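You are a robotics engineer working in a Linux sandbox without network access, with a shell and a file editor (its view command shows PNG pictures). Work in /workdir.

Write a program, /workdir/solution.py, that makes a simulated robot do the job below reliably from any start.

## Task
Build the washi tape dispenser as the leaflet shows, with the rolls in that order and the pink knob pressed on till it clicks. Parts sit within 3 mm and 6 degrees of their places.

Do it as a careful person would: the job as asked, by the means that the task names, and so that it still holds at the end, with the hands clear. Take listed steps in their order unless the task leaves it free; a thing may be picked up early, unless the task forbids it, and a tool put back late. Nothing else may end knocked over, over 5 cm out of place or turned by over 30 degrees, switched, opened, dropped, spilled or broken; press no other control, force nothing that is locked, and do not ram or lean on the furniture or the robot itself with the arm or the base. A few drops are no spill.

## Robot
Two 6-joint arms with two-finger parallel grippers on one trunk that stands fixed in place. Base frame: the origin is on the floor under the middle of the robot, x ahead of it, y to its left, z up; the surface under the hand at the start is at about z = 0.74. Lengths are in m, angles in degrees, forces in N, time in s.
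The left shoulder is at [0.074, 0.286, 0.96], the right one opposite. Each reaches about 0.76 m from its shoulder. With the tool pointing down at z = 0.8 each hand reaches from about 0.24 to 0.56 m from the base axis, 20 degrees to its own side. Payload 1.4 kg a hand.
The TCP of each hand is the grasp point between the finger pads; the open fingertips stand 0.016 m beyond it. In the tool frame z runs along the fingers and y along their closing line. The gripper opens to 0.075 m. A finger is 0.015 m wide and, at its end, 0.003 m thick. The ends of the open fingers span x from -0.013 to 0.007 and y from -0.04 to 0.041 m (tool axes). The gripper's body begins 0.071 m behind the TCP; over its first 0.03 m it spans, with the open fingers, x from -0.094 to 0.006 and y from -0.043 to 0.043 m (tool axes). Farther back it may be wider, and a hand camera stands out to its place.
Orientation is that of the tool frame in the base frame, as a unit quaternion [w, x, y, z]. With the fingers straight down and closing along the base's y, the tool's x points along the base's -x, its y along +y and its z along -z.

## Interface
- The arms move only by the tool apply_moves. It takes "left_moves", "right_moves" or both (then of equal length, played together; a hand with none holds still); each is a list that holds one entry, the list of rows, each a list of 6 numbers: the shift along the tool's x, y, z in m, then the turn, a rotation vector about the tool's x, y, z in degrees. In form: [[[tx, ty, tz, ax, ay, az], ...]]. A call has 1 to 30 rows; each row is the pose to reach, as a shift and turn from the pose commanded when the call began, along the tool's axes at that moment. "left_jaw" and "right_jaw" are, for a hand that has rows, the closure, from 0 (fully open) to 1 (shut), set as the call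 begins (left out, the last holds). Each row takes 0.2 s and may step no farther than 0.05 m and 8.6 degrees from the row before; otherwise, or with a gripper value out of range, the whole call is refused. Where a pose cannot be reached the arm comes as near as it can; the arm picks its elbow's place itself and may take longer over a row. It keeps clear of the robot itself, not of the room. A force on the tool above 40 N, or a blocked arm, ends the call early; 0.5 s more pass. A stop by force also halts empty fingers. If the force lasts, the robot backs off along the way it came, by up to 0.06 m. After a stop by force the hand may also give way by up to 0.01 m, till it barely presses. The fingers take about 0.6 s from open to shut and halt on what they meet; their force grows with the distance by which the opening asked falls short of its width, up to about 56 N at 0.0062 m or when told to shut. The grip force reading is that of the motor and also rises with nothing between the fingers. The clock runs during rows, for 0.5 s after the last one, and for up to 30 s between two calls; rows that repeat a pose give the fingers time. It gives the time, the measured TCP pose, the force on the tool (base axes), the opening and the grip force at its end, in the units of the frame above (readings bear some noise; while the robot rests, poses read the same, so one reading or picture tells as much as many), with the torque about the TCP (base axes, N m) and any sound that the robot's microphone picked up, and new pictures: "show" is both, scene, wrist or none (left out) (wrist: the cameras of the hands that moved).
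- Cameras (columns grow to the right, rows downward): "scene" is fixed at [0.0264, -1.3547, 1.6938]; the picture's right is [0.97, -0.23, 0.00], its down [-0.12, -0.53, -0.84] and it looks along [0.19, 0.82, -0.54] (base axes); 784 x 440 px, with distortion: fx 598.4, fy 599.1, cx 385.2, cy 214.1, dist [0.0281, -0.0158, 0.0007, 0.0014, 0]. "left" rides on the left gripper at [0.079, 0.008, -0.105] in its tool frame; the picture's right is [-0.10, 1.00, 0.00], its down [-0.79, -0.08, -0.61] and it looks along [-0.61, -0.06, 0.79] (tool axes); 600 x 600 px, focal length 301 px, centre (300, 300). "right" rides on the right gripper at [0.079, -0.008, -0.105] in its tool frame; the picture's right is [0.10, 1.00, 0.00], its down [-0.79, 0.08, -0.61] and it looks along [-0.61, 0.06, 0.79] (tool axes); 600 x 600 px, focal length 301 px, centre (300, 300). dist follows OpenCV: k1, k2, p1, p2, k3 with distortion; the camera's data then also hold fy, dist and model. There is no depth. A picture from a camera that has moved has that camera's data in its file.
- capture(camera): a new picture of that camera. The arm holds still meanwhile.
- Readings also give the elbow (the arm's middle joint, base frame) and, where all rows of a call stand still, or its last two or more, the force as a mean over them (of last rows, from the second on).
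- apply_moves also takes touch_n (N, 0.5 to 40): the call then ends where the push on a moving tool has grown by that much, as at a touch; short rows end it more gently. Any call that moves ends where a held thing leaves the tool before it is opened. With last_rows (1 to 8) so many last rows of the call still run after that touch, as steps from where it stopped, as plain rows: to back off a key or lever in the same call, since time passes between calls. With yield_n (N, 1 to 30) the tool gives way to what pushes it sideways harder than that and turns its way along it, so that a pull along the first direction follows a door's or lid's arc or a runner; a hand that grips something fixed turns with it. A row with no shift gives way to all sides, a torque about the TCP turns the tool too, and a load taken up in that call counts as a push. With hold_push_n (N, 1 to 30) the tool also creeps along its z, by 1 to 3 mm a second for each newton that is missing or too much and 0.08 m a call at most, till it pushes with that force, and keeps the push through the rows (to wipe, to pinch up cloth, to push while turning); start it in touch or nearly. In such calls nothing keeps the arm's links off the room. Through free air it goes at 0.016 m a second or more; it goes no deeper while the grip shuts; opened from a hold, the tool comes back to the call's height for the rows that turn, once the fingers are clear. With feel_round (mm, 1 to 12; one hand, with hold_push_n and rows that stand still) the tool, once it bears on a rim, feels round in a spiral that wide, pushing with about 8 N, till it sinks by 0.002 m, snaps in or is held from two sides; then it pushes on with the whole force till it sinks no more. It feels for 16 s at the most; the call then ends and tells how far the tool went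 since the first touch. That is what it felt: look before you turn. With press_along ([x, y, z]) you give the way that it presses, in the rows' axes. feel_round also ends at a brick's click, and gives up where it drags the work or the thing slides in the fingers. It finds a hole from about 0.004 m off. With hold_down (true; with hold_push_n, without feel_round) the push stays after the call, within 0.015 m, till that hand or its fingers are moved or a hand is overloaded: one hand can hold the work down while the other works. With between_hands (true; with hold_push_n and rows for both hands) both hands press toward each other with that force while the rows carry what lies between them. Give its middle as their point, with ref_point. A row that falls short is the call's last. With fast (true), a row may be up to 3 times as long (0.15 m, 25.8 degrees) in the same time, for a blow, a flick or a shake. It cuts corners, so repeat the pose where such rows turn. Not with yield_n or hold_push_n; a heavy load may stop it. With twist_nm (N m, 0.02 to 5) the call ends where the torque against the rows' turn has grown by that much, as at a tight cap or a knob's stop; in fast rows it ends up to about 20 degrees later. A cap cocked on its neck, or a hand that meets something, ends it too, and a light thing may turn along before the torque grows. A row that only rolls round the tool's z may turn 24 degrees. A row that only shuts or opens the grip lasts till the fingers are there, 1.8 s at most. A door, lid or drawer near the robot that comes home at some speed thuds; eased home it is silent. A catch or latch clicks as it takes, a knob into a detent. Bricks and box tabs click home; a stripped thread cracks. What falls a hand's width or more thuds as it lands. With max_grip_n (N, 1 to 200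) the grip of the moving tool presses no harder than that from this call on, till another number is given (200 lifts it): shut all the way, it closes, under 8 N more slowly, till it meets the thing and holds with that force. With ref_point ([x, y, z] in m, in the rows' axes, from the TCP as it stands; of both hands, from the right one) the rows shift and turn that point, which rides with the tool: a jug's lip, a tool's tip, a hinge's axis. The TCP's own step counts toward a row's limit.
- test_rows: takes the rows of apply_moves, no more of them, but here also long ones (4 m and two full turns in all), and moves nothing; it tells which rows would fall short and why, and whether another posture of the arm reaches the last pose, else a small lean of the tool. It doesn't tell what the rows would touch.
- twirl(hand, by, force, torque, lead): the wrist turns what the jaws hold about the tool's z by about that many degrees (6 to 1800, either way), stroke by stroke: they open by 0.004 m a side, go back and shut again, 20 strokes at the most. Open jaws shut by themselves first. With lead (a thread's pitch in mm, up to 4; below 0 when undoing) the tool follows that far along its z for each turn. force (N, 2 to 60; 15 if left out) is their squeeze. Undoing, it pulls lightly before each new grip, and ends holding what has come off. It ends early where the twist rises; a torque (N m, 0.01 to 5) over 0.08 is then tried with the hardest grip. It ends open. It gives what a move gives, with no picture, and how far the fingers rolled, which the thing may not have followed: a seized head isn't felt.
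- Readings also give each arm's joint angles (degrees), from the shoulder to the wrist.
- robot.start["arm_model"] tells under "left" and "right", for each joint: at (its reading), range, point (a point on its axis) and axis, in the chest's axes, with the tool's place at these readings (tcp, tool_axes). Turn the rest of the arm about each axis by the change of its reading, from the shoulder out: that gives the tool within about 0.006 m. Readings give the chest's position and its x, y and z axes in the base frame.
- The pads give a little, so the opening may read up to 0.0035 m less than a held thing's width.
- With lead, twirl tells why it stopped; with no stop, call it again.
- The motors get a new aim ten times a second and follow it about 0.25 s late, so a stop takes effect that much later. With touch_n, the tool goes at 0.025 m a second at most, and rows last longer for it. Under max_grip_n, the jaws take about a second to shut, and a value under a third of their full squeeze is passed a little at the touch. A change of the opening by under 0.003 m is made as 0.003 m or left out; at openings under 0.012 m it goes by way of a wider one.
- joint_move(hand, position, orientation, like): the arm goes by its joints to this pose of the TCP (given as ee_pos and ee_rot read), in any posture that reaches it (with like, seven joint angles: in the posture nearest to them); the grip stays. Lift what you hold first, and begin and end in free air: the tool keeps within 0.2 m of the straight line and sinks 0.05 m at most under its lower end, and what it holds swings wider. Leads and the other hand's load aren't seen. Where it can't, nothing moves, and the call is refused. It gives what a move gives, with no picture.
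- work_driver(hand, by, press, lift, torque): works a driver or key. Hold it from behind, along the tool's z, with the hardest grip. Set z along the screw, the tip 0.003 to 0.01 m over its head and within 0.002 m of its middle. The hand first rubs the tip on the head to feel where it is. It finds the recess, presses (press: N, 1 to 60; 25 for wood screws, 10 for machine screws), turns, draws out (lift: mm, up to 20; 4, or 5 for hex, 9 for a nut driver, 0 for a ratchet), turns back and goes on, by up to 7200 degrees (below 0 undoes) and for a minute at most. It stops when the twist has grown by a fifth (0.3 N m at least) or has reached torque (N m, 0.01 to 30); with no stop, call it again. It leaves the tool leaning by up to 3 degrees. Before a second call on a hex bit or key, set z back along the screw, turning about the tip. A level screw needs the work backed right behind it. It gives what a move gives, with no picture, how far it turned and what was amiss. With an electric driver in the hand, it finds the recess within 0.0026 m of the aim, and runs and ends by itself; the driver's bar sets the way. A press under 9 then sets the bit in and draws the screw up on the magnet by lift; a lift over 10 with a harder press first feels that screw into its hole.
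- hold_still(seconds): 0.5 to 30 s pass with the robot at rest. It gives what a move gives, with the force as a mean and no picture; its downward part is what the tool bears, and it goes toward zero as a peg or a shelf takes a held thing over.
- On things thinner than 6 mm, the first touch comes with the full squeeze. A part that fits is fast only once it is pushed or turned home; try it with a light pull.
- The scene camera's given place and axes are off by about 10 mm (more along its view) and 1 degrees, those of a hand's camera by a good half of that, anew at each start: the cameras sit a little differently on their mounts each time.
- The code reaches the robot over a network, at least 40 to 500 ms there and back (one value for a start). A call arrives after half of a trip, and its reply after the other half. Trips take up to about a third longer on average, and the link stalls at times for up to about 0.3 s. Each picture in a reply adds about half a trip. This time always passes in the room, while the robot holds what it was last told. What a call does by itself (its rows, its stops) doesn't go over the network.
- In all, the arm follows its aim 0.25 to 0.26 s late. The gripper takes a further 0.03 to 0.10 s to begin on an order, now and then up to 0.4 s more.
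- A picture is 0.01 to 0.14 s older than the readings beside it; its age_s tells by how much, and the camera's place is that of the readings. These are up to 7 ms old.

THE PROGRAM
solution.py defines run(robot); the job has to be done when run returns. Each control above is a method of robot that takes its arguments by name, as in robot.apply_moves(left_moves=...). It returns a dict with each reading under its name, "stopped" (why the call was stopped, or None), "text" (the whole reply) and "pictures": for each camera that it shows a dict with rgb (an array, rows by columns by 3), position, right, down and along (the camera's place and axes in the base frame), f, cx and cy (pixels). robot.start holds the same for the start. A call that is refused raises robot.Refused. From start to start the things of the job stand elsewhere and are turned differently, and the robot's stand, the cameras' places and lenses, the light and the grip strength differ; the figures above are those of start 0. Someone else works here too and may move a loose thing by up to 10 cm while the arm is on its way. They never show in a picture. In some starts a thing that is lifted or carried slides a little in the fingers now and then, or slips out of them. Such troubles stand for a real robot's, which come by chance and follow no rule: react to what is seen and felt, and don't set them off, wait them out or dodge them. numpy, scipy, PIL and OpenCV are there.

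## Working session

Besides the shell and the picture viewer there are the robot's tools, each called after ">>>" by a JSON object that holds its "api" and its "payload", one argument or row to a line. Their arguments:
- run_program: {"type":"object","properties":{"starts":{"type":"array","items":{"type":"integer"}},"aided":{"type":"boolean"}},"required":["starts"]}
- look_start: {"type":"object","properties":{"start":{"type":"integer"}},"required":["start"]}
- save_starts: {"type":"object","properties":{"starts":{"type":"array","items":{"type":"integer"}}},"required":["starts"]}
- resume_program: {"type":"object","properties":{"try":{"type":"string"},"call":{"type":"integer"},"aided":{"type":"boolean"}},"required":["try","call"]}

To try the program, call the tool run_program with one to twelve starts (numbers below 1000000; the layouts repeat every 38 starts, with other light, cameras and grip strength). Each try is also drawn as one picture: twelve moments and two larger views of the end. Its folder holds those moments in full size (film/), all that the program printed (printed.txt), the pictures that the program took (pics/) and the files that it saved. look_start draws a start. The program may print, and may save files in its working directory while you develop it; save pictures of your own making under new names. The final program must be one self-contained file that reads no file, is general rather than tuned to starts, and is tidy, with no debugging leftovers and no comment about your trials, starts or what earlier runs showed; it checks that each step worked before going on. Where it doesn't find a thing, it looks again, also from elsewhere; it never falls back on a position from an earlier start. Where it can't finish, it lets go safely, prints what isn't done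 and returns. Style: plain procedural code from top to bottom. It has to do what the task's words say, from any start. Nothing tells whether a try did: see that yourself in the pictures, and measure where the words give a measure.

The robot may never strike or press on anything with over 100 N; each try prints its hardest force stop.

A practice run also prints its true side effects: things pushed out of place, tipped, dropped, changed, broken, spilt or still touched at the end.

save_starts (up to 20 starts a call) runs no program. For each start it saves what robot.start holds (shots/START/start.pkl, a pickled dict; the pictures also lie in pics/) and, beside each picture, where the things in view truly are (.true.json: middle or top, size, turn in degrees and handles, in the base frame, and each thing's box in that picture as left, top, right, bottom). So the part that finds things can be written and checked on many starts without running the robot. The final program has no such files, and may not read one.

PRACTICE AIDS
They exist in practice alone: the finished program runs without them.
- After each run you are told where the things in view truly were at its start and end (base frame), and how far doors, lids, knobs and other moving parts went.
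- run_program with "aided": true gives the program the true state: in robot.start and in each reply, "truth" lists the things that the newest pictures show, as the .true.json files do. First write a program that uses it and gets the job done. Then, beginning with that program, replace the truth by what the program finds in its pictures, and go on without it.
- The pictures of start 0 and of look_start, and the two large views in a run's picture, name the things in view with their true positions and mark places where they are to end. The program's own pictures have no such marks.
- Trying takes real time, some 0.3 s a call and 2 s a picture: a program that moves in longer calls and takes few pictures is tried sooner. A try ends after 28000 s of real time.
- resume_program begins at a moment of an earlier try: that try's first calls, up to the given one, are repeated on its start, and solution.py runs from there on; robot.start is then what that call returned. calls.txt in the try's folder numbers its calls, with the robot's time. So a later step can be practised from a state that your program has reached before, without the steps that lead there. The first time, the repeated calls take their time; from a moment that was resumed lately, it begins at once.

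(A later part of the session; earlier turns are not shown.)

```bash
cd /workdir; grep -v "measure\|wide" runs/064_start5077/log.txt | awk -F'[][ ]' '$2>=425' | cut -c1-130 | head -60
```

```text
[425 883s 1179r] VIEW 109 left
[425 883s 1179r] base 0.55 [ 0.87  0.73 -0.   -0.6   0.32 -0.02]
[425 883s 1180r] grip bar 0.11 [-0.24  0.07 -0.03  0.02  0.5   0.22]
[427 888s 1188r] VIEW 110 left
[427 888s 1188r] base 0.54 [ 0.37 -0.56 -1.52 -0.08  0.06 -0.12]
[427 888s 1188r] down bar 0.0 [ 3.09 -2.44 19.2 ] [-2.   0.4  5.9]
[430 893s 1195r] VIEW 111 left
[430 893s 1195r] grip bar 0.3 [-0.7   0.03 -0.26  0.08  1.44 -0.01]
[434 900s 1203r] still moving [ 0.    0.31 -0.65  0.53 -0.02 -0.23]
[435 901s 1204r] VIEW 112 left
[435 901s 1204r] base 0.57 [-0.03 -0.34  1.69  0.12  0.1   0.03]
[435 901s 1205r] grip bar 0.21 [-0.32 -0.66 -0.46 -0.21 -0.38 -0.84]
[437 906s 1214r] still moving [-0.02  0.21 -0.44  0.33  0.02 -0.06]
[438 907s 1216r] VIEW 113 left
[438 907s 1216r] base 0.51 [ 0.07  0.31 -1.15 -0.42 -0.07 -0.07]
[438 907s 1217r] down bar 0.0 [ 2.87 -3.51 14.23] [-1.9  0.8  3.2]
[441 913s 1223r] VIEW 114 left
[441 913s 1223r] grip bar 0.45 [-0.29 -0.   -0.2   0.28 -0.56 -0.14]
[445 920s 1230r] VIEW 115 left
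[445 920s 1230r] base 0.58 [-0.09  0.79  1.13  0.43  0.03  0.14]
[445 920s 1230r] grip bar 0.29 [-0.2  -0.05 -0.43  0.24 -0.33 -0.12]
[447 925s 1237r] still moving [-0.02  0.22 -0.48  0.38  0.07 -0.1 ]
[448 926s 1239r] VIEW 116 left
[448 926s 1239r] base 0.57 [-0.1  -1.34 -0.78 -0.57 -0.04 -0.18]
[448 926s 1239r] down bar 0.5 [ 3.48  0.02 13.21] [-2.9  0.5  2.8]
[451 932s 1246r] VIEW 117 left
[451 932s 1246r] grip bar 0.36 [-0.22  0.   -0.46  0.02 -0.6   0.06]
[455 938s 1253r] VIEW 118 left
[455 938s 1253r] base 0.56 [ 0.07  0.78  0.49  0.56  0.23 -0.01]
[455 938s 1253r] grip bar 0.24 [ 0.02 -0.14 -0.21  0.04 -0.82  0.18]
[457 944s 1261r] still moving [-0.01  0.29 -0.62  0.46  0.02 -0.17]
[458 945s 1262r] VIEW 119 left
[458 945s 1262r] base 0.47 [ 0.22 -0.2  -0.87 -0.32 -0.16  0.02]
[458 945s 1263r] down bar -0.5 [ 2.14 -2.91 15.5 ] [-1.7  0.6  4.1]
[461 950s 1269r] VIEW 120 left
[461 950s 1269r] grip bar 0.44 [ 0.46  0.    0.24  0.23 -0.45 -0.11]
[464 957s 1274r] still moving [-0.03  0.24 -0.55  0.44  0.13 -0.1 ]
[465 958s 1275r] VIEW 121 left
[465 958s 1276r] base 0.59 [ 0.22  0.4   1.11  0.32 -0.01  0.08]
[465 958s 1276r] grip bar 0.3 [ 0.23 -0.08  0.1   0.32 -0.22 -0.11]
[467 963s 1283r] still moving [-0.03  0.16 -0.42  0.31  0.13 -0.05]
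[468 964s 1285r] VIEW 122 left
[468 964s 1285r] base 0.55 [-0.11 -1.15 -0.52 -0.66 -0.04 -0.12]
[468 964s 1285r] down bar 0.0 [ 3.39  0.19 13.09] [-2.4  0.2  3.5]
[471 969s 1291r] VIEW 123 left
[471 969s 1291r] grip bar 0.42 [ 0.33  0.01  0.49  0.22 -0.02 -0.11]
[474 976s 1297r] VIEW 124 left
[474 976s 1297r] base 0.59 [-0.56  1.34  0.67  0.58  0.04  0.15]
[474 976s 1297r] grip bar 0.26 [-0.42 -0.02  0.18  0.33  1.04 -0.18]
[476 981s 1305r] VIEW 125 left
[476 981s 1305r] base 0.53 [ 0.63 -1.74 -0.92 -0.42  0.14 -0.22]
[476 981s 1306r] down bar 1.0 [ 4.84  2.01 11.33] [-2.2  0.5  3.6]
[479 986s 1311r] VIEW 126 left
[479 986s 1311r] grip bar 0.41 [ 0.13  0.03  0.38  0.11  0.78 -0.06]
[483 994s 1318r] VIEW 127 left
[483 994s 1318r] base 0.6 [ 0.    1.26  0.87  0.47 -0.11  0.18]
[483 994s 1319r] grip bar 0.28 [ 0.07 -0.02  0.49  0.27  0.91 -0.16]
[485 1000s 1326r] still moving [-0.05  0.49 -0.98  0.54 -0.07 -0.17]
[486 1000s 1328r] VIEW 128 left
[486 1000s 1328r] base 0.54 [-0.22 -1.15 -0.5  -0.46 -0.05 -0.13]
```

```bash
cd /workdir; grep -v "measure\|wide" runs/064_start5077/log.txt | awk -F'[][ ]' '$2>=405 && $2<425' | cut -c1-130 | head -20; python3 show.py 064_start5077 3 0.75 107 108 109 110 111 112
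```

```text
[410 854s 1150r] STATE 410
[410 854s 1153r] plan bar left 21 0.15 3.56 None
[414 866s 1158r] VIEW 106 left
[416 868s 1160r] VIEW 107 left
[417 870s 1162r] at grasp [ 1.21 -0.01 -0.2   0.05 -0.08  0.24]
[418 872s 1166r] width 13.2 14.0
[421 876s 1172r] VIEW 108 left
[421 876s 1172r] grip bar 0.29 [ 0.15  0.03 -0.22 -0.04  0.02  0.26]
```

View /workdir/v/m.jpg

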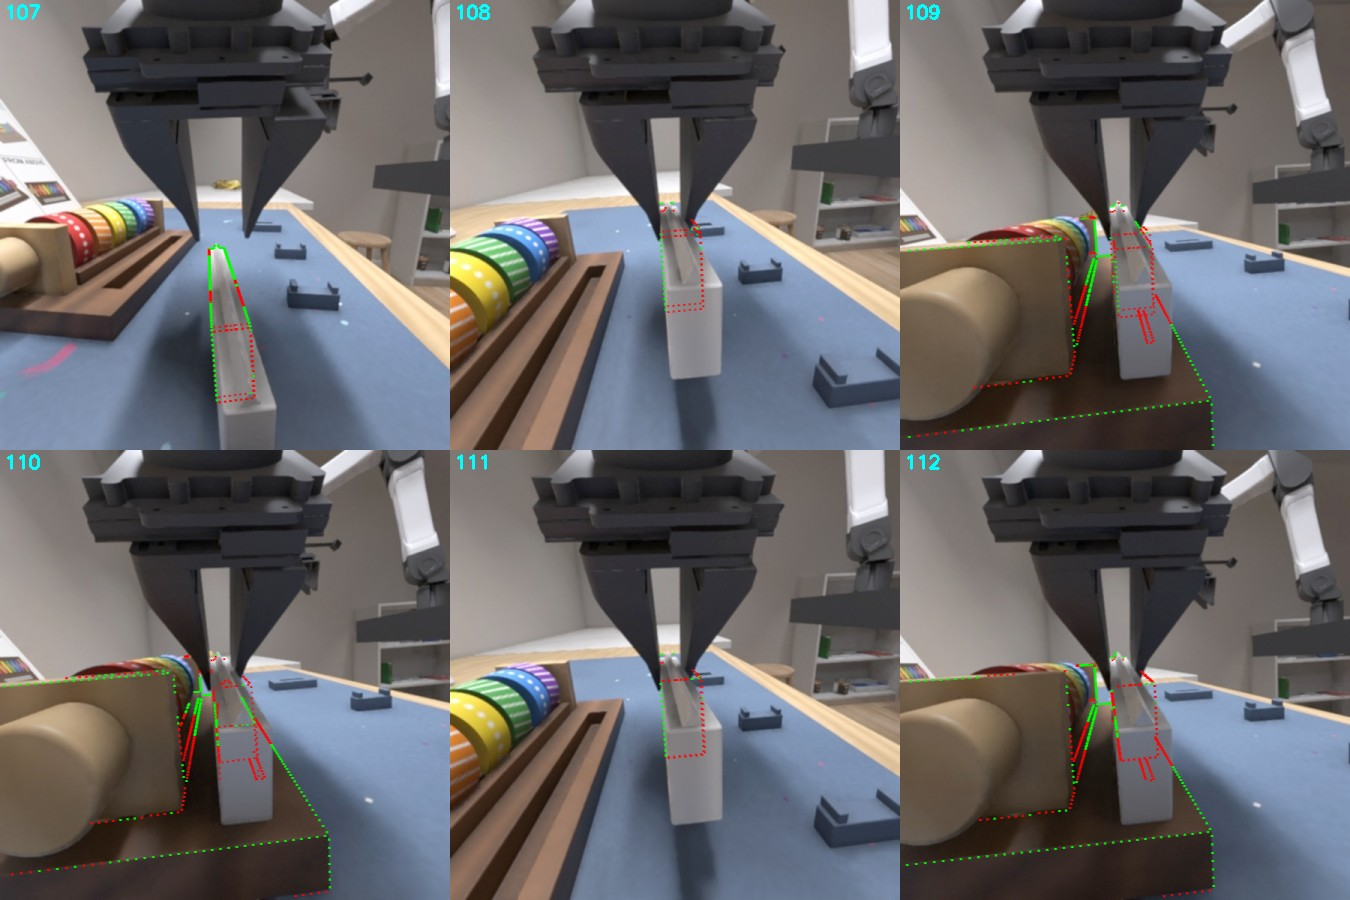

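```bash
cd /workdir && wc -l src/*.py && grep -n "^def " src/f_survey.py src/h_hands.py src/e_vision.py
```

```text
  117 src/a_math.py
  137 src/b_shapes.py
  120 src/c_parts.py
  308 src/d_world.py
  252 src/e_vision.py
  233 src/f_survey.py
  189 src/g_plan.py
  617 src/h_hands.py
   39 src/z_debug.py
 2012 total
src/f_survey.py:7:def begin(robot):
src/f_survey.py:23:def place_base(T):
src/f_survey.py:28:def rough_base(view, expected):
src/f_survey.py:46:def look_from(robot, hand, T):
src/f_survey.py:55:def find_base(robot, hand):
src/f_survey.py:69:def base_views(hand, count):
src/f_survey.py:82:def calibrate_mount(hand, views):
src/f_survey.py:96:def calibrate():
src/f_survey.py:126:def calibrate_arm(robot, hand):
src/f_survey.py:149:def measure(view, name, expected, spread, search=False, end_on=False):
src/f_survey.py:163:def sightings(views, name, rests, heights=(0,)):
src/f_survey.py:187:def overviews(robot, hand):
src/f_survey.py:197:def place_leaflet(views):
src/f_survey.py:206:def spot(views, name):
src/f_survey.py:215:def survey(robot):
src/h_hands.py:11:def close_views(robot, hand, point, count):
src/h_hands.py:28:def nearest_hands(T):
src/h_hands.py:32:def agreed(views, name, T):
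src/h_hands.py:40:def pin_down(robot, hand, name, T):
src/h_hands.py:60:def find(robot, name):
src/h_hands.py:77:def assembly():
src/h_hands.py:83:def see_base(view):
src/h_hands.py:100:def find_base_again(robot):
src/h_hands.py:117:def see_grip(view, name, least_share=0.6):
src/h_hands.py:132:def inspect(robot, hand, name, near):
src/h_hands.py:152:def measure_loose(view, name):
src/h_hands.py:165:def look_before_grasp(robot, hand, name, hold):
src/h_hands.py:188:def pick(robot, hand, name, hold):
src/h_hands.py:213:def offset(name):
src/h_hands.py:218:def draw_off(robot, hand):
src/h_hands.py:228:def present_hold(hand):
src/h_hands.py:232:def carrying_pose(hand, name, T, approach, play):
src/h_hands.py:237:def bring_to(robot, hand, name, T, move=slide, **options):
src/h_hands.py:241:def let_go(robot, hand, name, play, on=None):
src/h_hands.py:248:def set_down(robot, hand, name, place):
src/h_hands.py:264:def lower_and_release(robot, hand):
src/h_hands.py:274:def put_away(robot, hand):
src/h_hands.py:283:def pinch_along(robot, name, tools, moves, pinches):
src/h_hands.py:296:def lift_by_ends(robot, name):
src/h_hands.py:320:def entry(name, end, aside):
src/h_hands.py:332:def is_seated(name):
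src/h_hands.py:338:def is_down(view, name):
src/h_hands.py:344:def seat(robot, hand, name):
src/h_hands.py:382:def axle_pose(out, x=0.0, z=0.0):
src/h_hands.py:388:def peg_shows(view):
src/h_hands.py:399:def thread(robot, hand, name):
src/h_hands.py:444:def back_dowel(robot):
src/h_hands.py:465:def push_together(robot, rests, force):
src/h_hands.py:474:def press(robot, hand, name):
src/h_hands.py:521:def clicked():
src/h_hands.py:527:def lift_clear(robot, hand):
src/h_hands.py:541:def recover(robot):
src/h_hands.py:553:def advance(robot, name):
src/h_hands.py:579:def install(robot, name):
src/h_hands.py:595:def withdraw(robot):
src/h_hands.py:607:def run(robot):
src/e_vision.py:5:def view_from(picture, hand):
src/e_vision.py:12:def snap(robot, hand):
src/e_vision.py:23:def pixels(view, points):
src/e_vision.py:28:def rays_through(view, uv):
src/e_vision.py:33:def in_picture(view, uv, border=0):
src/e_vision.py:37:def sample(image, uv):
src/e_vision.py:42:def surroundings(view, *without):
src/e_vision.py:50:def edges(view, solids, T, others, gap=2 * MM):
src/e_vision.py:75:def edge_hits(view, uv, normals, steps, reach):
src/e_vision.py:94:def fit(view, solids, expected, others, spread, axes=np.eye(4), reaches=(14, 6, 3), start=None, end_on=False):
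src/e_vision.py:126:def edge_scores(view, solids, T, candidates, others):
src/e_vision.py:136:def best_of(view, solids, T, candidates, others):
src/e_vision.py:141:def levels(view):
src/e_vision.py:154:def likeness(view, colour, shade=0.0):
src/e_vision.py:169:def coloured(view, what, T, others):
src/e_vision.py:182:def guesses(view, what, rest, yaws, count):
src/e_vision.py:217:def on_board(spots, margin=0.0):
src/e_vision.py:223:def may_lie(what, spots, eye):
src/e_vision.py:237:def turned_round(view, name, T):
```

```bash
cd /workdir && cat src/h_hands.py
```

```text
# ---------------------------------------------------------------- picking and placing

SEARCH = np.array([(0, 0), (0, 1), (0, 0), (0, -1), (1.5, 0.5), (-1.5, 0.5), (0, 2.5), (0, 0), (2.5, 1), (-2.5, 1),
                   (0, -2.5), (0, 4), (2, 3), (-2, 3), (2, -2), (-2, -2)]) * MM
PINCH = 8  # N
KNOB_WAY = ((19, 6, 12), (14, 6, 12), (5, 6, 12), (4, -6, 12), (2, -3, 0), (1, 0, 0))  # mm out, mm up and degrees of tilt


def close_views(robot, hand, point, count):
    """Views of a point from unlike sides, each with the point clear of the fingers."""
    turns = products(rz(np.arange(-80, 81, 20)), ry(-np.arange(-30, 61, 10)) @ DOWN)
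    tools = shift(*point) @ products(turns, shift(z=[-0.13, -0.2]))
    q = angles_for(hand, tools)
    able = (leeway(hand, q) > 4) & (tools[:, 2, 3] > BOARD_TOP + 0.11)
    if able.any():
        able[able] = arm_clearance(hand, q[able], arms[hand]["width"], obstacles(hand), load_of(hand)) > 0.02
    tools, cost = tools[able], (0.3 * reach_cost(hand, tools, UP) + 3 * tools[:, 2, 2] + 8 * distance(tools, shift(*point)))[able]
    views = []
    for _ in range(count if able.any() else 0):
        target = tools[cost.argmin()]
        cost = cost + 3 * np.exp(-distance(tools @ arms[hand]["mount"], target @ arms[hand]["mount"]) / 0.08)
        views.append(look_from(robot, hand, target))
    return [view for view in views if view is not None]


def nearest_hands(T):
    return sorted(HANDS, key=lambda hand: (held_by(hand) is not None, -SIDE[hand] * (T - where("base"))[1, 3]))


def agreed(views, name, T):
    """A pose near T that suits several views, and how sure that is."""
    for view in views + views[:1]:
        fitted, sureness = measure(view, name, T, (6, 6, 6, 8, 8, 8), search=True)
        T = fitted if sureness > 0.3 else T
    return np.mean(sorted(measure(view, name, T, (1.5, 1.5, 1.5, 1, 1, 1))[1] for view in views)[-2:]), T


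def pin_down(robot, hand, name, T):
    """Looks closely around the pose T for a part, however it lies. Returns those views; its pose is noted if it shows."""
    what = things[name]["kind"]
    views = close_views(robot, hand, np.r_[T[:2, 3], BOARD_TOP], 3)
    best_sureness = 0.55
    for stage in range(3 if len(views) > 1 else 0):
        if stage == 0:
            candidates = [T, where("base") @ GOALS[name]]
        else:
            rests, heights = (what["rests"], [0]) if stage == 1 else (what["rests"] + what["leans"], [0, 0.016, 0.03, 0.055])
            candidates = [U for _, U in sightings(views, name, rests, heights)[:8]]
        for sureness, U in [agreed(views, name, U) for U in candidates]:
            log("agreed", name, stage, sureness, dp(U))
            if sureness > best_sureness:
                best_sureness, things[name]["pose"] = sureness, U
        if best_sureness > 0.75:
            break
    return views


def find(robot, name):
    """Searches for a part that is not where it was: near that place first, then all over the table."""
    thing = things[name]
    for hand in nearest_hands(thing["last"]):
        park(robot, OTHER[hand])
        set_jaw(robot, hand, FULL_OPENING)
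        views = pin_down(robot, hand, name, thing["last"])
        if thing["pose"] is None:
            views += overviews(robot, hand)
            for _, T in sightings(views, name, thing["kind"]["rests"] + thing["kind"]["leans"])[:2]:
                if thing["pose"] is None:
                    pin_down(robot, hand, name, T)
        if thing["pose"] is not None:
            return
    raise Failed(f"the {name} is not in sight")


def assembly():
    """The names and solids of the base and of the cheeks in it."""
    cheeks = [name for name in ("left cheek", "right cheek") if things[name]["on"] == "base"]
    return ["base"] + cheeks, BASE["solids"] + [moved(body, GOALS[name][:3, 3]) for name in cheeks for body in CHEEK["solids"]]


def see_base(view):
    """Measures where the base stands, by its own edges and those of the cheeks in it."""
    names, solids = assembly()
    others = surroundings(view, *names)
    T, share = fit(view, solids, where("base"), others, (3, 3, 2, 1, 1, 1.5), reaches=(10, 5, 3))
    log("base", share, dp(inv(where("base")) @ T))
    if share < 0.78:
        far, far_share = fit(view, solids, where("base"), others, (8, 8, 3, 1, 1, 4), reaches=(26, 18, 10, 5, 3))
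        log("base wide", far_share, dp(inv(where("base")) @ far))
        if far_share > share + 0.05:
            T, share = far, far_share
    things["base"]["seen"] = share > 0.45
    if not things["base"]["seen"]:
        raise Failed("the base is not where it was")
    record("base", T)


def find_base_again(robot):
    """Searches for the base around its last place."""
    names, solids = assembly()
    last, steps = where("base"), np.arange(-0.11, 0.111, 0.003)
    candidates = products(shift(*np.meshgrid(steps, steps)).reshape(-1, 4, 4) @ last, rz(np.arange(-30, 31, 3)))
    for hand in nearest_hands(last):
        park(robot, OTHER[hand])
        for view in close_views(robot, hand, last[:3, 3], 3):
            record("base", last)
            record("base", best_of(view, solids, last, candidates, surroundings(view, *names)))
            try:
                return see_base(view)
            except Failed:
                record("base", last)
    raise Failed("the base is not in sight")


def see_grip(view, name, least_share=0.6):
    """Measures how a part sits in the fingers; False if that does not show. A large slip has to suit the picture better."""
    hand, solids, others, end_on = view["hand"], things[name]["kind"]["solids"], surroundings(view, name), name == "dowel"
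    T, share = fit(view, solids, where(name), others, (1.5, 0.7, 1.5, 1, 3, 1), tool(hand), (4, 3), end_on=end_on)
    log("grip", name, share, dp(inv(tool(hand)) @ T @ inv(things[name]["pose"])))
    if share < 0.9:
        slipped, wide_share = fit(view, solids, where(name), others, (6, 0.7, 6, 1, 12, 1), tool(hand), (22, 16, 10, 5, 3), end_on=end_on)
        log("grip wide", name, wide_share, dp(inv(tool(hand)) @ slipped @ inv(things[name]["pose"])))
        if wide_share > max(share + 0.08, 0.5 + 0.02 * distance(slipped, where(name)) / MM):
            T, share = slipped, wide_share
    if share > least_share:
        record(name, T, hand)
    return share > least_share


def inspect(robot, hand, name, near):
    """Holds a part before the bare board, close to the pose near, and measures how it sits in the fingers."""
    arm, grip, scene = arms[hand], things[name]["pose"], obstacles(hand)
    steps = np.arange(-0.12, 0.121, 0.03)
    tools = products(shift(*np.meshgrid(steps, steps, (0, 0.03))).reshape(-1, 4, 4) @ near @ inv(grip), ry([0, 12]))
    tools = tools[leeway(hand, angles_for(hand, tools)) > 1]
    tools = tools[arm_clearance(hand, angles_for(hand, tools), arm["width"], scene, load_of(hand)) > 0.012]
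    margin = 0.02 * np.c_[np.cos(np.arange(60)), np.sin(np.arange(60)), np.zeros(60)]
    sights = carry(inv(arm["mount"]) @ grip, things[name]["kind"]["inner"][:60]) + margin
    sights /= np.linalg.norm(sights, axis=1, keepdims=True)
    merits = []
    for T in tools:
        camera = T @ arm["mount"]
        bare = abs(cast(scene[2:], camera[:3, 3], sights @ camera[:3, :3].T)[1] - np.log(SLATE)).max(1) < 0.01
        merits.append(bare.mean() - np.linalg.norm(unpose(inv(T @ grip) @ near) * [1.2, 1.2, 1.2, 0.3, 0.3, 0.3]))
    if merits:
        travel(robot, hand, tools[np.argmax(merits)])
    see_grip(snap(robot, hand), name)


def measure_loose(view, name):
    """Like measure, for a part on the table. If it is not plain to see at its place, the ground around is searched."""
    expected, spread, steps, end_on = where(name), (5, 5, 1.5, 4, 4, 5), np.arange(-24, 25, 2) * MM, name == "dowel"
    T, sureness = measure(view, name, expected, spread, search=True, end_on=end_on)
    if sureness < 0.7 and not end_on:
        around = products(shift(*np.meshgrid(steps, steps)), about(shift(*expected[:3, 3]), rz([-6, -3, 0, 3, 6])) @ expected)
        start = best_of(view, things[name]["kind"]["solids"], expected, around, surroundings(view, name))
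        far, far_sureness = measure(view, name, start, spread, end_on=end_on)
        if far_sureness > sureness + 0.1:
            return far, far_sureness
    return T, sureness


def look_before_grasp(robot, hand, name, hold):
    """Brings the open fingers over a part and measures where it is."""
    set_jaw(robot, hand, hold["opening"])
    planned = where(name)
    for _ in range(3):
        expected = where(name)
        travel(robot, hand, shift(*hold["retreat"]) @ expected @ hold["tool"])
        view = snap(robot, hand)
        T, sureness = measure_loose(view, name)
        if sureness < 0.5:
            lose(name)
            raise Failed(f"the {name} is not where it was")
        record(name, T)
        other_way = turned_round(view, name, T)
        if other_way is not None:
            record(name, other_way)
            raise Failed(f"the {name} lies the other way round")
        if distance(T, planned) > 0.02:
            raise Failed(f"the {name} has moved")
        if distance(T, expected) < 5 * MM:
            return


def pick(robot, hand, name, hold):
    park(robot, OTHER[hand])
    things[name]["tried"].append((hand, hold["key"]))
    look_before_grasp(robot, hand, name, hold)
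    target = where(name) @ hold["tool"]
    slide(robot, hand, target, pace=0.2)
    settle(robot, hand, target, 1.6 * MM, 2)
    log("at grasp", dp(inv(target) @ tool(hand)))
    if distance(target, tool(hand)) > 7 * MM:
        raise Failed(f"the fingers do not get round the {name}")
    set_jaw(robot, hand, 0, things[name]["kind"]["squeeze"])
    width = arms[hand]["width"]
    log("width", width / MM, hold["width"] / MM)
    least, most = (hold["width"] - 8 * MM, hold["opening"] - 2 * MM) if "aligned" in hold else (hold["width"] - 5 * MM, hold["width"] + 3 * MM)
    if not least < width < most:
        lose(name)
        raise Failed(f"the fingers missed the {name}")
    x, _, z, _, pitch, _ = unpose(inv(tool(hand)) @ target)
    things[name].update(on=hand, width=min(width, hold["width"]), pose=pose([x, 0, z, 0, pitch, 0]) @ inv(hold["tool"]))
    draw_off(robot, hand)
    slide(robot, hand, shift(*hold["retreat"]) @ tool(hand))
    if "aligned" in hold and arms[hand]["width"] < hold["width"] + 2 * MM:
        things[name]["pose"] = pose([x, 0, z, 0, pitch, 0]) @ inv(hold["aligned"])


def offset(name):
    """How far a part is from its goal, along the base's axes."""
    return (inv(where("base")) @ where(name) - GOALS[name])[:3, 3]


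def draw_off(robot, hand):
    """If the hand has the dowel or the knob part of the way on, it draws it off along the axle."""
    name = held_by(hand)
    if name in ("dowel", "knob"):
        x, y, z = offset(name)
        out = things[name]["kind"]["approach"][1]
        if np.hypot(x, z) < 0.015 and -0.3 < y / out < 0.97:
            slide(robot, hand, shift(*where("base")[:3, :3] @ [0, out - y, 0]) @ tool(hand), pace=0.2)


def present_hold(hand):
    return dict(tool=inv(things[held_by(hand)]["pose"]), width=arms[hand]["width"])


def carrying_pose(hand, name, T, approach, play):
    """The part's pose, alike to T by symmetry, at which the hand that has it is most at ease."""
    return best_hold(hand, name, T, present_hold(hand), approach, play) @ things[name]["pose"]


def bring_to(robot, hand, name, T, move=slide, **options):
    return move(robot, hand, T @ inv(things[name]["pose"]), **options)


def let_go(robot, hand, name, play, on=None):
    """Opens the fingers by some play and lifts the hand away."""
    record(name, where(name), on)
    set_jaw(robot, hand, arms[hand]["width"] + play)
    slide(robot, hand, shift(*way_out(hand, name, tool(hand))) @ tool(hand))


def set_down(robot, hand, name, place):
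    T = carrying_pose(hand, name, place, UP, PLAY)
    if T[2, 3] > BOARD_TOP + 0.03:
        inspect(robot, hand, name, shift(z=0.03) @ T)
    bring_to(robot, hand, name, shift(z=0.015) @ T, come_down)
    see_grip(snap(robot, hand), name)
    bring_to(robot, hand, name, shift(z=-MM) @ T, pace=0.12)
    log("set down", dp(inv(shift(*T[:3, 3])) @ where(name) @ inv(T) @ shift(*T[:3, 3])))
    if (where(name) - T)[2, 3] > 8 * MM:
        fixtures.append((BUMP, shift(*T[:2, 3], BOARD_TOP)))
        raise Failed(f"something lies where the {name} was to be set down")
    let_go(robot, hand, name, PLAY)
    if name == "dowel":
        lose(name)


def lower_and_release(robot, hand):
    """Lowers what the hand holds till it rests on something, and lets go."""
    name = held_by(hand)
    height = carry(where(name), things[name]["kind"]["skin"])[:, 2].min() - BOARD_TOP
    slide(robot, hand, shift(z=-height) @ tool(hand), pace=0.12, touch_n=5)
    take_aim(robot, hand)
    let_go(robot, hand, name, PLAY)
    lose(name)


def put_away(robot, hand):
    name = held_by(hand)
    place = parking_place(hand, name, present_hold(hand))
    if place is None:
        lower_and_release(robot, hand)
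    else:
        set_down(robot, hand, name, place)


def pinch_along(robot, name, tools, moves, pinches):
    """Both hands make the same moves from their poses at a part's ends, each move with its share of the pinch."""
    aims = {hand: [] for hand in HANDS}
    for hand, (move, pinch) in product(HANDS, zip(moves, pinches)):
        inward = -outward(name, hand) * pinch
        T = shift(*0.6 * PLAY * inward) @ move @ tools[hand]
        q = angles_for(hand, T)
        aims[hand].append(q + strain(hand, q, T @ shift(z=0.016), PINCH * inward))
    if not send_both(robot, {hand: np.array(aims[hand]) for hand in HANDS}):
        raise Failed("the hands were stopped")
    log("carry", *[(tool(hand) - moves[-1] @ tools[hand])[:3, 3] / MM for hand in HANDS], arms["left"]["force"])


def lift_by_ends(robot, name):
    """Both hands take a long part between their shut fingertips and lift it away from the trunk."""
    tools = {}
    for hand in HANDS:
        set_jaw(robot, hand, 0, 10)
        travel(robot, hand, shift(*UP) @ end_pose(hand, name))
        T, sureness = measure_loose(snap(robot, hand), name)
        if sureness < 0.5 or distance(T, where(name)) > 0.012:
            lose(name)
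            raise Failed(f"the {name} is not where it was")
        tools[hand] = shift(*(T - where(name))[:2, 3]) @ end_pose(hand, name)
    for hand in HANDS:
        slide(robot, hand, tools[hand], pace=0.05)
        log("at end", dp(inv(tools[hand]) @ tool(hand)))
    up, ramp = shift(z=0.015), np.linspace(0, 1, 12)
    pinch_along(robot, name, tools, [shift()] * 12, ramp)
    pinch_along(robot, name, tools, np.concatenate([between(A, B, 7) for A, B in ((shift(), up), (up, up @ HOP), (up @ HOP, HOP))]), [1] * 21)
    pinch_along(robot, name, tools, [HOP] * 12, ramp[::-1])
    record(name, HOP @ where(name))
    lose(name)
    for hand in HANDS:
        slide(robot, hand, shift(*UP) @ tool(hand))


def entry(name, end, aside):
    """A part's way into its place, in the base's frame: one end of its foot goes in first and finds the end wall."""
    axis, half, foot, depth, tilt = things[name]["kind"]["tenon"]
    along, across = np.eye(3)[axis] * end, np.eye(3)[1 - axis]
    edge = shift(*(half * along + [0, 0, foot]))
    sunk, past = depth - min(2 * half * np.sin(tilt * DEG) + MM, 6 * MM), (1.5, 4.5)[axis]
    stages = np.array([(1, -2.5, depth + 5 * MM), (1, -2.5, sunk), (1, past, sunk - MM), (0.5, 0.7 * past, sunk / 2 - 2.5 * MM), (0, 0, -4 * MM)])
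    steps = [stages[0]] + [step for a, b, n in zip(stages, stages[1:], (5, 4, 3, 3)) for step in np.linspace(a, b, n + 1)[1:]]
    return np.array([shift(*(along * inward * MM * bool(tilt) + across * aside + [0, 0, height])) @ GOALS[name] @ edge
                     @ pose(np.r_[0, 0, 0, np.cross([0, 0, 1], along) * lean * tilt * DEG]) @ inv(edge) for lean, inward, height in steps])


def is_seated(name):
    """Whether a part stands in its mortise, pocket or slot."""
    X = inv(where("base")) @ where(name)
    return np.linalg.norm(offset(name)) < 3.5 * MM and abs(X[1, 1]) > 0.988 and (name in ROLLS or X[2, 2] > 0.988)


def is_down(view, name):
    """Whether a held part has gone into its place: by the readings or, as it may have slid, by the picture."""
    at_goal, as_held = [measure(view, name, T, (1, 1, 1, 2, 2, 2))[1] for T in (where("base") @ GOALS[name], where(name))]
    return offset(name)[2] < 4 * MM or at_goal > max(0.6, as_held + 0.05)


def seat(robot, hand, name):
    """Lowers a part into its mortise, pocket or slot."""
    goal = where("base") @ GOALS[name]
    spin = inv(goal) @ carrying_pose(hand, name, goal, UP, 3 * MM)

    def tools(poses):
        return where("base") @ poses @ spin @ inv(things[name]["pose"])

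    end = min((1, -1), key=lambda end: reach_cost(hand, tools(entry(name, end, 0)[0]), UP))
    for aside in np.array([0, 0, 0.5, -0.5, 0, 1, -1]) * MM:
        inspect(robot, hand, name, shift(z=0.012) @ where("base") @ entry(name, end, 0)[0] @ spin)
        come_down(robot, hand, shift(z=0.008) @ tools(entry(name, end, 0)[0]))
        view = snap(robot, hand)
        see_base(view)
        see_grip(view, name, 0.8)
        way = tools(entry(name, end, aside))
        follow(robot, hand, angles_for(hand, np.concatenate([way[:1], way])))
        view = snap(robot, hand)
        see_base(view)
        log("down", name, aside / MM, offset(name) / MM, arms[hand]["force"])
        if is_down(view, name):
            break
        slide(robot, hand, shift(z=0.012) @ way[0])
    else:
        raise Failed(f"the {name} does not go in")
    let_go(robot, hand, name, 4 * MM if name in ROLLS else 11 * MM, "base")
    things[name]["pose"] = GOALS[name]
    view = snap(robot, hand)
    see_base(view)
    T, sureness = measure(view, name, where(name), (1, 1, 2, 3, 3, 3))
    log("seated", name, sureness, dp(inv(where(name)) @ T))
    record(name, T)
    if sureness < 0.28 or not is_seated(name):
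        lose(name)
        raise Failed(f"the {name} is not in its place")
    things[name].update(on="base", pose=GOALS[name])


def axle_pose(out, x=0.0, z=0.0):
    """The dowel's pose in the base's frame, so far out of its place; its tip is off by x and z at the right cheek."""
    hole = shift(AXLE_X, CHEEK_Y, AXLE_Z)
    return hole @ turn(2, x / (2 * CHEEK_Y)) @ turn(0, -z / (2 * CHEEK_Y)) @ inv(hole) @ shift(y=out) @ GOALS["dowel"]


def peg_shows(view):
    """Whether the dowel's peg stands well out of the right cheek: it is a brighter red than what lies on both sides of it."""
    cheek, _ = measure(view, "right cheek", where("right cheek"), (0.5, 4, 0.7, 7, 0.7, 1), search=True)
    X = inv(view["camera"]) @ cheek
    x, _, z = inv(X)[:3, 3]
    spots = np.array([(across + k, y, 4.2) for across in (-8, 0, 8) for k in (-1, 0, 1) for y in (-12, -12.5, -13)]) * MM
    one_side, peg, other_side = sample(view["image"], pixels(view, carry(X @ turn(1, np.arctan2(x, z)), spots)))[:, 0].reshape(3, -1).mean(1)
    log("peg", peg / max(one_side, other_side), (cheek - where("right cheek"))[:3, 3] / MM)
    return peg > 1.25 * max(one_side, other_side)


def thread(robot, hand, name):
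    """Pushes the dowel through the cheeks and rolls. Where it sticks, it is drawn back and aimed a little aside.

    The right cheek gives way to a light push, so the right hand's camera watches the dowel come through it.
    """
    goal = where("base") @ GOALS[name]
    spin = inv(goal) @ carrying_pose(hand, name, goal, DOWEL["approach"], 3 * MM)

    def tool_for(out, x=0.0, z=0.0):
        return where("base") @ (shift(x, 0, z) @ axle_pose(out) if out > 0.13 else axle_pose(out, x, z)) @ spin @ inv(things[name]["pose"])

    inspect(robot, hand, name, shift(z=0.02) @ where("base") @ axle_pose(0.18) @ spin)
    for out, move in ((0.18, travel), (0.175, slide)):
        move(robot, hand, tool_for(out))
        view = snap(robot, hand)
        see_base(view)
        see_grip(view, name)
    for out in (0.142, 0.11, 0.08, 0.05, 0.026, 0.014):
        for x, z in SEARCH:
            if out > 0.13:
                settle(robot, hand, tool_for(0.162, x, z), MM)
                log("dowel before", dp(inv(where("base") @ GOALS[name] @ spin) @ where(name)))
            slide(robot, hand, tool_for(out, x, z), pace=0.2)
            see_base(snap(robot, hand))
            log("dowel at", out, dp(inv(where("base") @ GOALS[name] @ spin) @ where(name)), arms[hand]["force"])
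            if offset(name)[1] < out + 3.5 * MM:
                break
            slide(robot, hand, tool_for(offset(name)[1] + 0.008), pace=0.2)
        else:
            raise Failed("the dowel does not go through")
    beside = where("base") @ shift(0, -0.03, 0.015) @ GOALS["knob"]
    travel(robot, "right", best_hold("right", "knob", beside, KNOB_GRASPS[5], (0, 0, 0)))
    for k, (x, z) in enumerate(SEARCH):
        slide(robot, hand, tool_for(-min(k + 1, 6) * MM, x, z + 0.5 * MM), pace=0.2)
        log("dowel at", 0, dp(inv(where("base") @ GOALS[name] @ spin) @ where(name)), arms[hand]["force"])
        if peg_shows(snap(robot, "right")):
            break
        slide(robot, hand, tool_for(0.016), pace=0.2)
        see_base(snap(robot, hand))
    else:
        raise Failed("the dowel does not go through the right cheek")
    let_go(robot, hand, name, 11 * MM, "base")
    things[name]["pose"] = GOALS[name]


def back_dowel(robot):
    """The left hand takes the dowel by its head and holds it home, to bear the push on the knob."""
    holds = [hold for hold in DOWEL["grasps"] if hold["final"]]
    costs, _ = hold_costs("left", dict(DOWEL, grasps=holds), where("dowel")[None], room("dowel"), UP, PLAY)
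    hold = holds[np.argmin(costs[0] + [hold["cost"] for hold in holds])]
    set_jaw(robot, "left", hold["width"] + PLAY)
    travel(robot, "left", shift(*UP) @ best_hold("left", "dowel", where("dowel"), hold))
    view = snap(robot, "left")
    see_base(view)
    T, sureness = measure(view, "dowel", where("dowel"), (0.7, 5, 0.7, 0.5, 0.1, 0.5), search=True)
    out = max(0, (T - where("dowel"))[1, 3]) * (sureness > 0.4)
    home = best_hold("left", "dowel", where("dowel"), hold)
    slide(robot, "left", shift(y=out) @ home)
    settle(robot, "left", shift(y=out) @ home, MM)
    set_jaw(robot, "left", 0, DOWEL["squeeze"])
    if abs(arms["left"]["width"] - hold["width"]) > 4 * MM:
        raise Failed("the fingers missed the dowel's head")
    if out > 2 * MM:
        slide(robot, "left", home, pace=0.1)


def push_together(robot, rests, force):
    """From their aims at rest, both hands push toward each other along the dowel. False if they were stopped."""
    T = where("dowel")
    aims = {hand: rests[hand] + strain(hand, arms[hand]["q"], T, T[:3, :3] @ [0, -SIDE[hand], -0.1] * force) for hand in HANDS}
    steps = min(28, 3 + int(max(abs(aims[hand] - arms[hand]["aim"]).max() for hand in HANDS) / DEG))
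    shares = np.minimum(np.arange(1, steps + 3) / steps, 1)[:, None]
    return send_both(robot, {hand: arm["aim"] + shares * (aims[hand] - arm["aim"]) for hand, arm in arms.items()})


def press(robot, hand, name):
    """Brings the knob onto the dowel's peg and presses it on till it clicks.

    Tilted, the knob wipes down over the peg's tip till the tip drops into its hole. Then it is set straight.
    """
    goal = where("base") @ GOALS[name]
    spin = inv(goal) @ carrying_pose(hand, name, goal, KNOB["approach"], 3 * MM)
    mouth = GOALS[name] @ shift(y=8.75 * MM)

    def tool_for(x, out, z, tilt):
        return where("base") @ shift(x * MM, -out * MM, z * MM) @ about(mouth, rx(-tilt)) @ GOALS[name] @ spin @ inv(things[name]["pose"])

    inspect(robot, hand, name, shift(0, -0.03, 0.02) @ goal @ spin)
    come_down(robot, hand, tool_for(0, 27, 0, 0))
    back_dowel(robot)
    backing = tool("left")
    sounds.clear()
    for k, aside in enumerate((0, 0, -2, 2, -3.5, 3.5)):
        slide(robot, hand, tool_for(0, 24, 0, 0), pace=0.3)
        view = snap(robot, hand)
        see_base(view)
        if not peg_shows(view) and k > 0:
            record("dowel", where("dowel"))
            raise Failed("the dowel is not home")
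        if not see_grip(view, name, 0.55) and k > 0:
            raise Failed("the knob has turned in the fingers")
        way = angles_for(hand, np.array([tool_for(aside, *stage) for stage in KNOB_WAY]))
        follow(robot, hand, way[:2], pace=0.3)
        follow(robot, hand, way[2:], pace=0.05)
        _, y, z = offset(name)
        log("peck", aside, offset(name) / MM, (tool("left") - backing)[1, 3] / MM)
        if np.hypot(min(0, y - (tool("left") - backing)[1, 3]), 1.5 * z) < 6.2 * MM:
            rests = {side: arms[side]["aim"] for side in HANDS}
            for force in range(8, 33, 4):
                if not push_together(robot, rests, force) or clicked():
                    break
                log("push", force, offset(name) / MM, arms["left"]["force"], arms["right"]["force"])
            push_together(robot, rests, 0)
        if clicked():
            break
    else:
        raise Failed("the knob does not click on")
    let_go(robot, hand, name, PLAY, "base")
    things[name]["pose"] = GOALS[name]
    lift_clear(robot, "left")


def clicked():
    return any("snap" in sound or "click" in sound for sound in sounds)


# ---------------------------------------------------------------- the job

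def lift_clear(robot, hand):
    """Raises a hand that is down among the things or close to the trunk. Fingers shut on what they do not carry open first."""
    arm = arms[hand]
    take_aim(robot, hand)
    cramped = arm_clearance(hand, arm["q"], arm["width"], fixtures[:1]) < 0.01
    if cramped or tool(hand)[2, 3] < BOARD_TOP + 0.09:
        if arm["squeeze"] > 3 and not held_by(hand):
            set_jaw(robot, hand, arm["width"] + 8 * MM)
        draw_off(robot, hand)
        for way in (shift(0.03 * cramped, 0, 0.035) @ tool(hand), tool(hand) @ shift(z=-0.035)):
            if leeway(hand, angles_for(hand, way)) > -2:
                return slide(robot, hand, way)


def recover(robot):
    """After a failed step: frees the hands and makes sure of the base."""
    for hand in sorted(HANDS, key=lambda hand: held_by(hand) is None):
        lift_clear(robot, hand)
    if not things["base"]["seen"]:
        find_base_again(robot)
    for hand in HANDS:
        if held_by(hand):
            park(robot, OTHER[hand])
            put_away(robot, hand)


def advance(robot, name):
    """Takes a part, or an earlier one that has left its place, to its place or a step nearer to it."""
    name = next(key for key in GOALS if key == name or things[key]["on"] != "base")
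    lost = [key for key in GOALS if things[key]["pose"] is None]
    part = (lost or in_the_way(name) or [name])[0]
    if lost:
        find(robot, part)
        if "tenon" in things[part]["kind"] and is_seated(part):
            things[part].update(on="base", pose=GOALS[part])
        return
    chosen = plan(part) or leaning_plan(part)
    if chosen is None:
        if part == "bar":
            return lift_by_ends(robot, part)
        lose(part)
        raise Failed(f"the {part} is out of reach")
    hand, hold, stop = chosen
    pick(robot, hand, part, hold)
    if part != name or "aligned" in hold:
        put_away(robot, hand)
    elif stop is not None:
        set_down(robot, hand, part, stop)
    else:
        {"dowel": thread, "knob": press}.get(name, seat)(robot, hand, name)


def install(robot, name):
    trouble = None
    for _ in range(32):
        try:
            if trouble:
                recover(robot)
            trouble = None
            advance(robot, name)
        except (Failed, robot.Refused) as why:
            log("FAILED", why)
            trouble = why
        if things[name]["on"] == "base" and not trouble:
            return dump_state()
    raise Failed(trouble or f"the {name} does not get to its place")


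def withdraw(robot):
    """Sets down what the hands still hold and parks them."""
    for step in (lift_clear, put_away, put_away, lower_and_release, park):
        for hand in HANDS:
            try:
                if step in (lift_clear, park) or held_by(hand):
                    step(robot, hand)
            except (Failed, robot.Refused) as why:
                log("FAILED", why)
                continue


def run(robot):
    begin(robot)
    try:
        survey(robot)
        dump_state()
        for name in GOALS:
            install(robot, name)
    except (Failed, robot.Refused) as why:
        log("GAVE UP", why)
        print(f"Stopped, as {why}. Not in place:", ", ".join(name for name in GOALS if things[name]["on"] != "base"))
    withdraw(robot)
```

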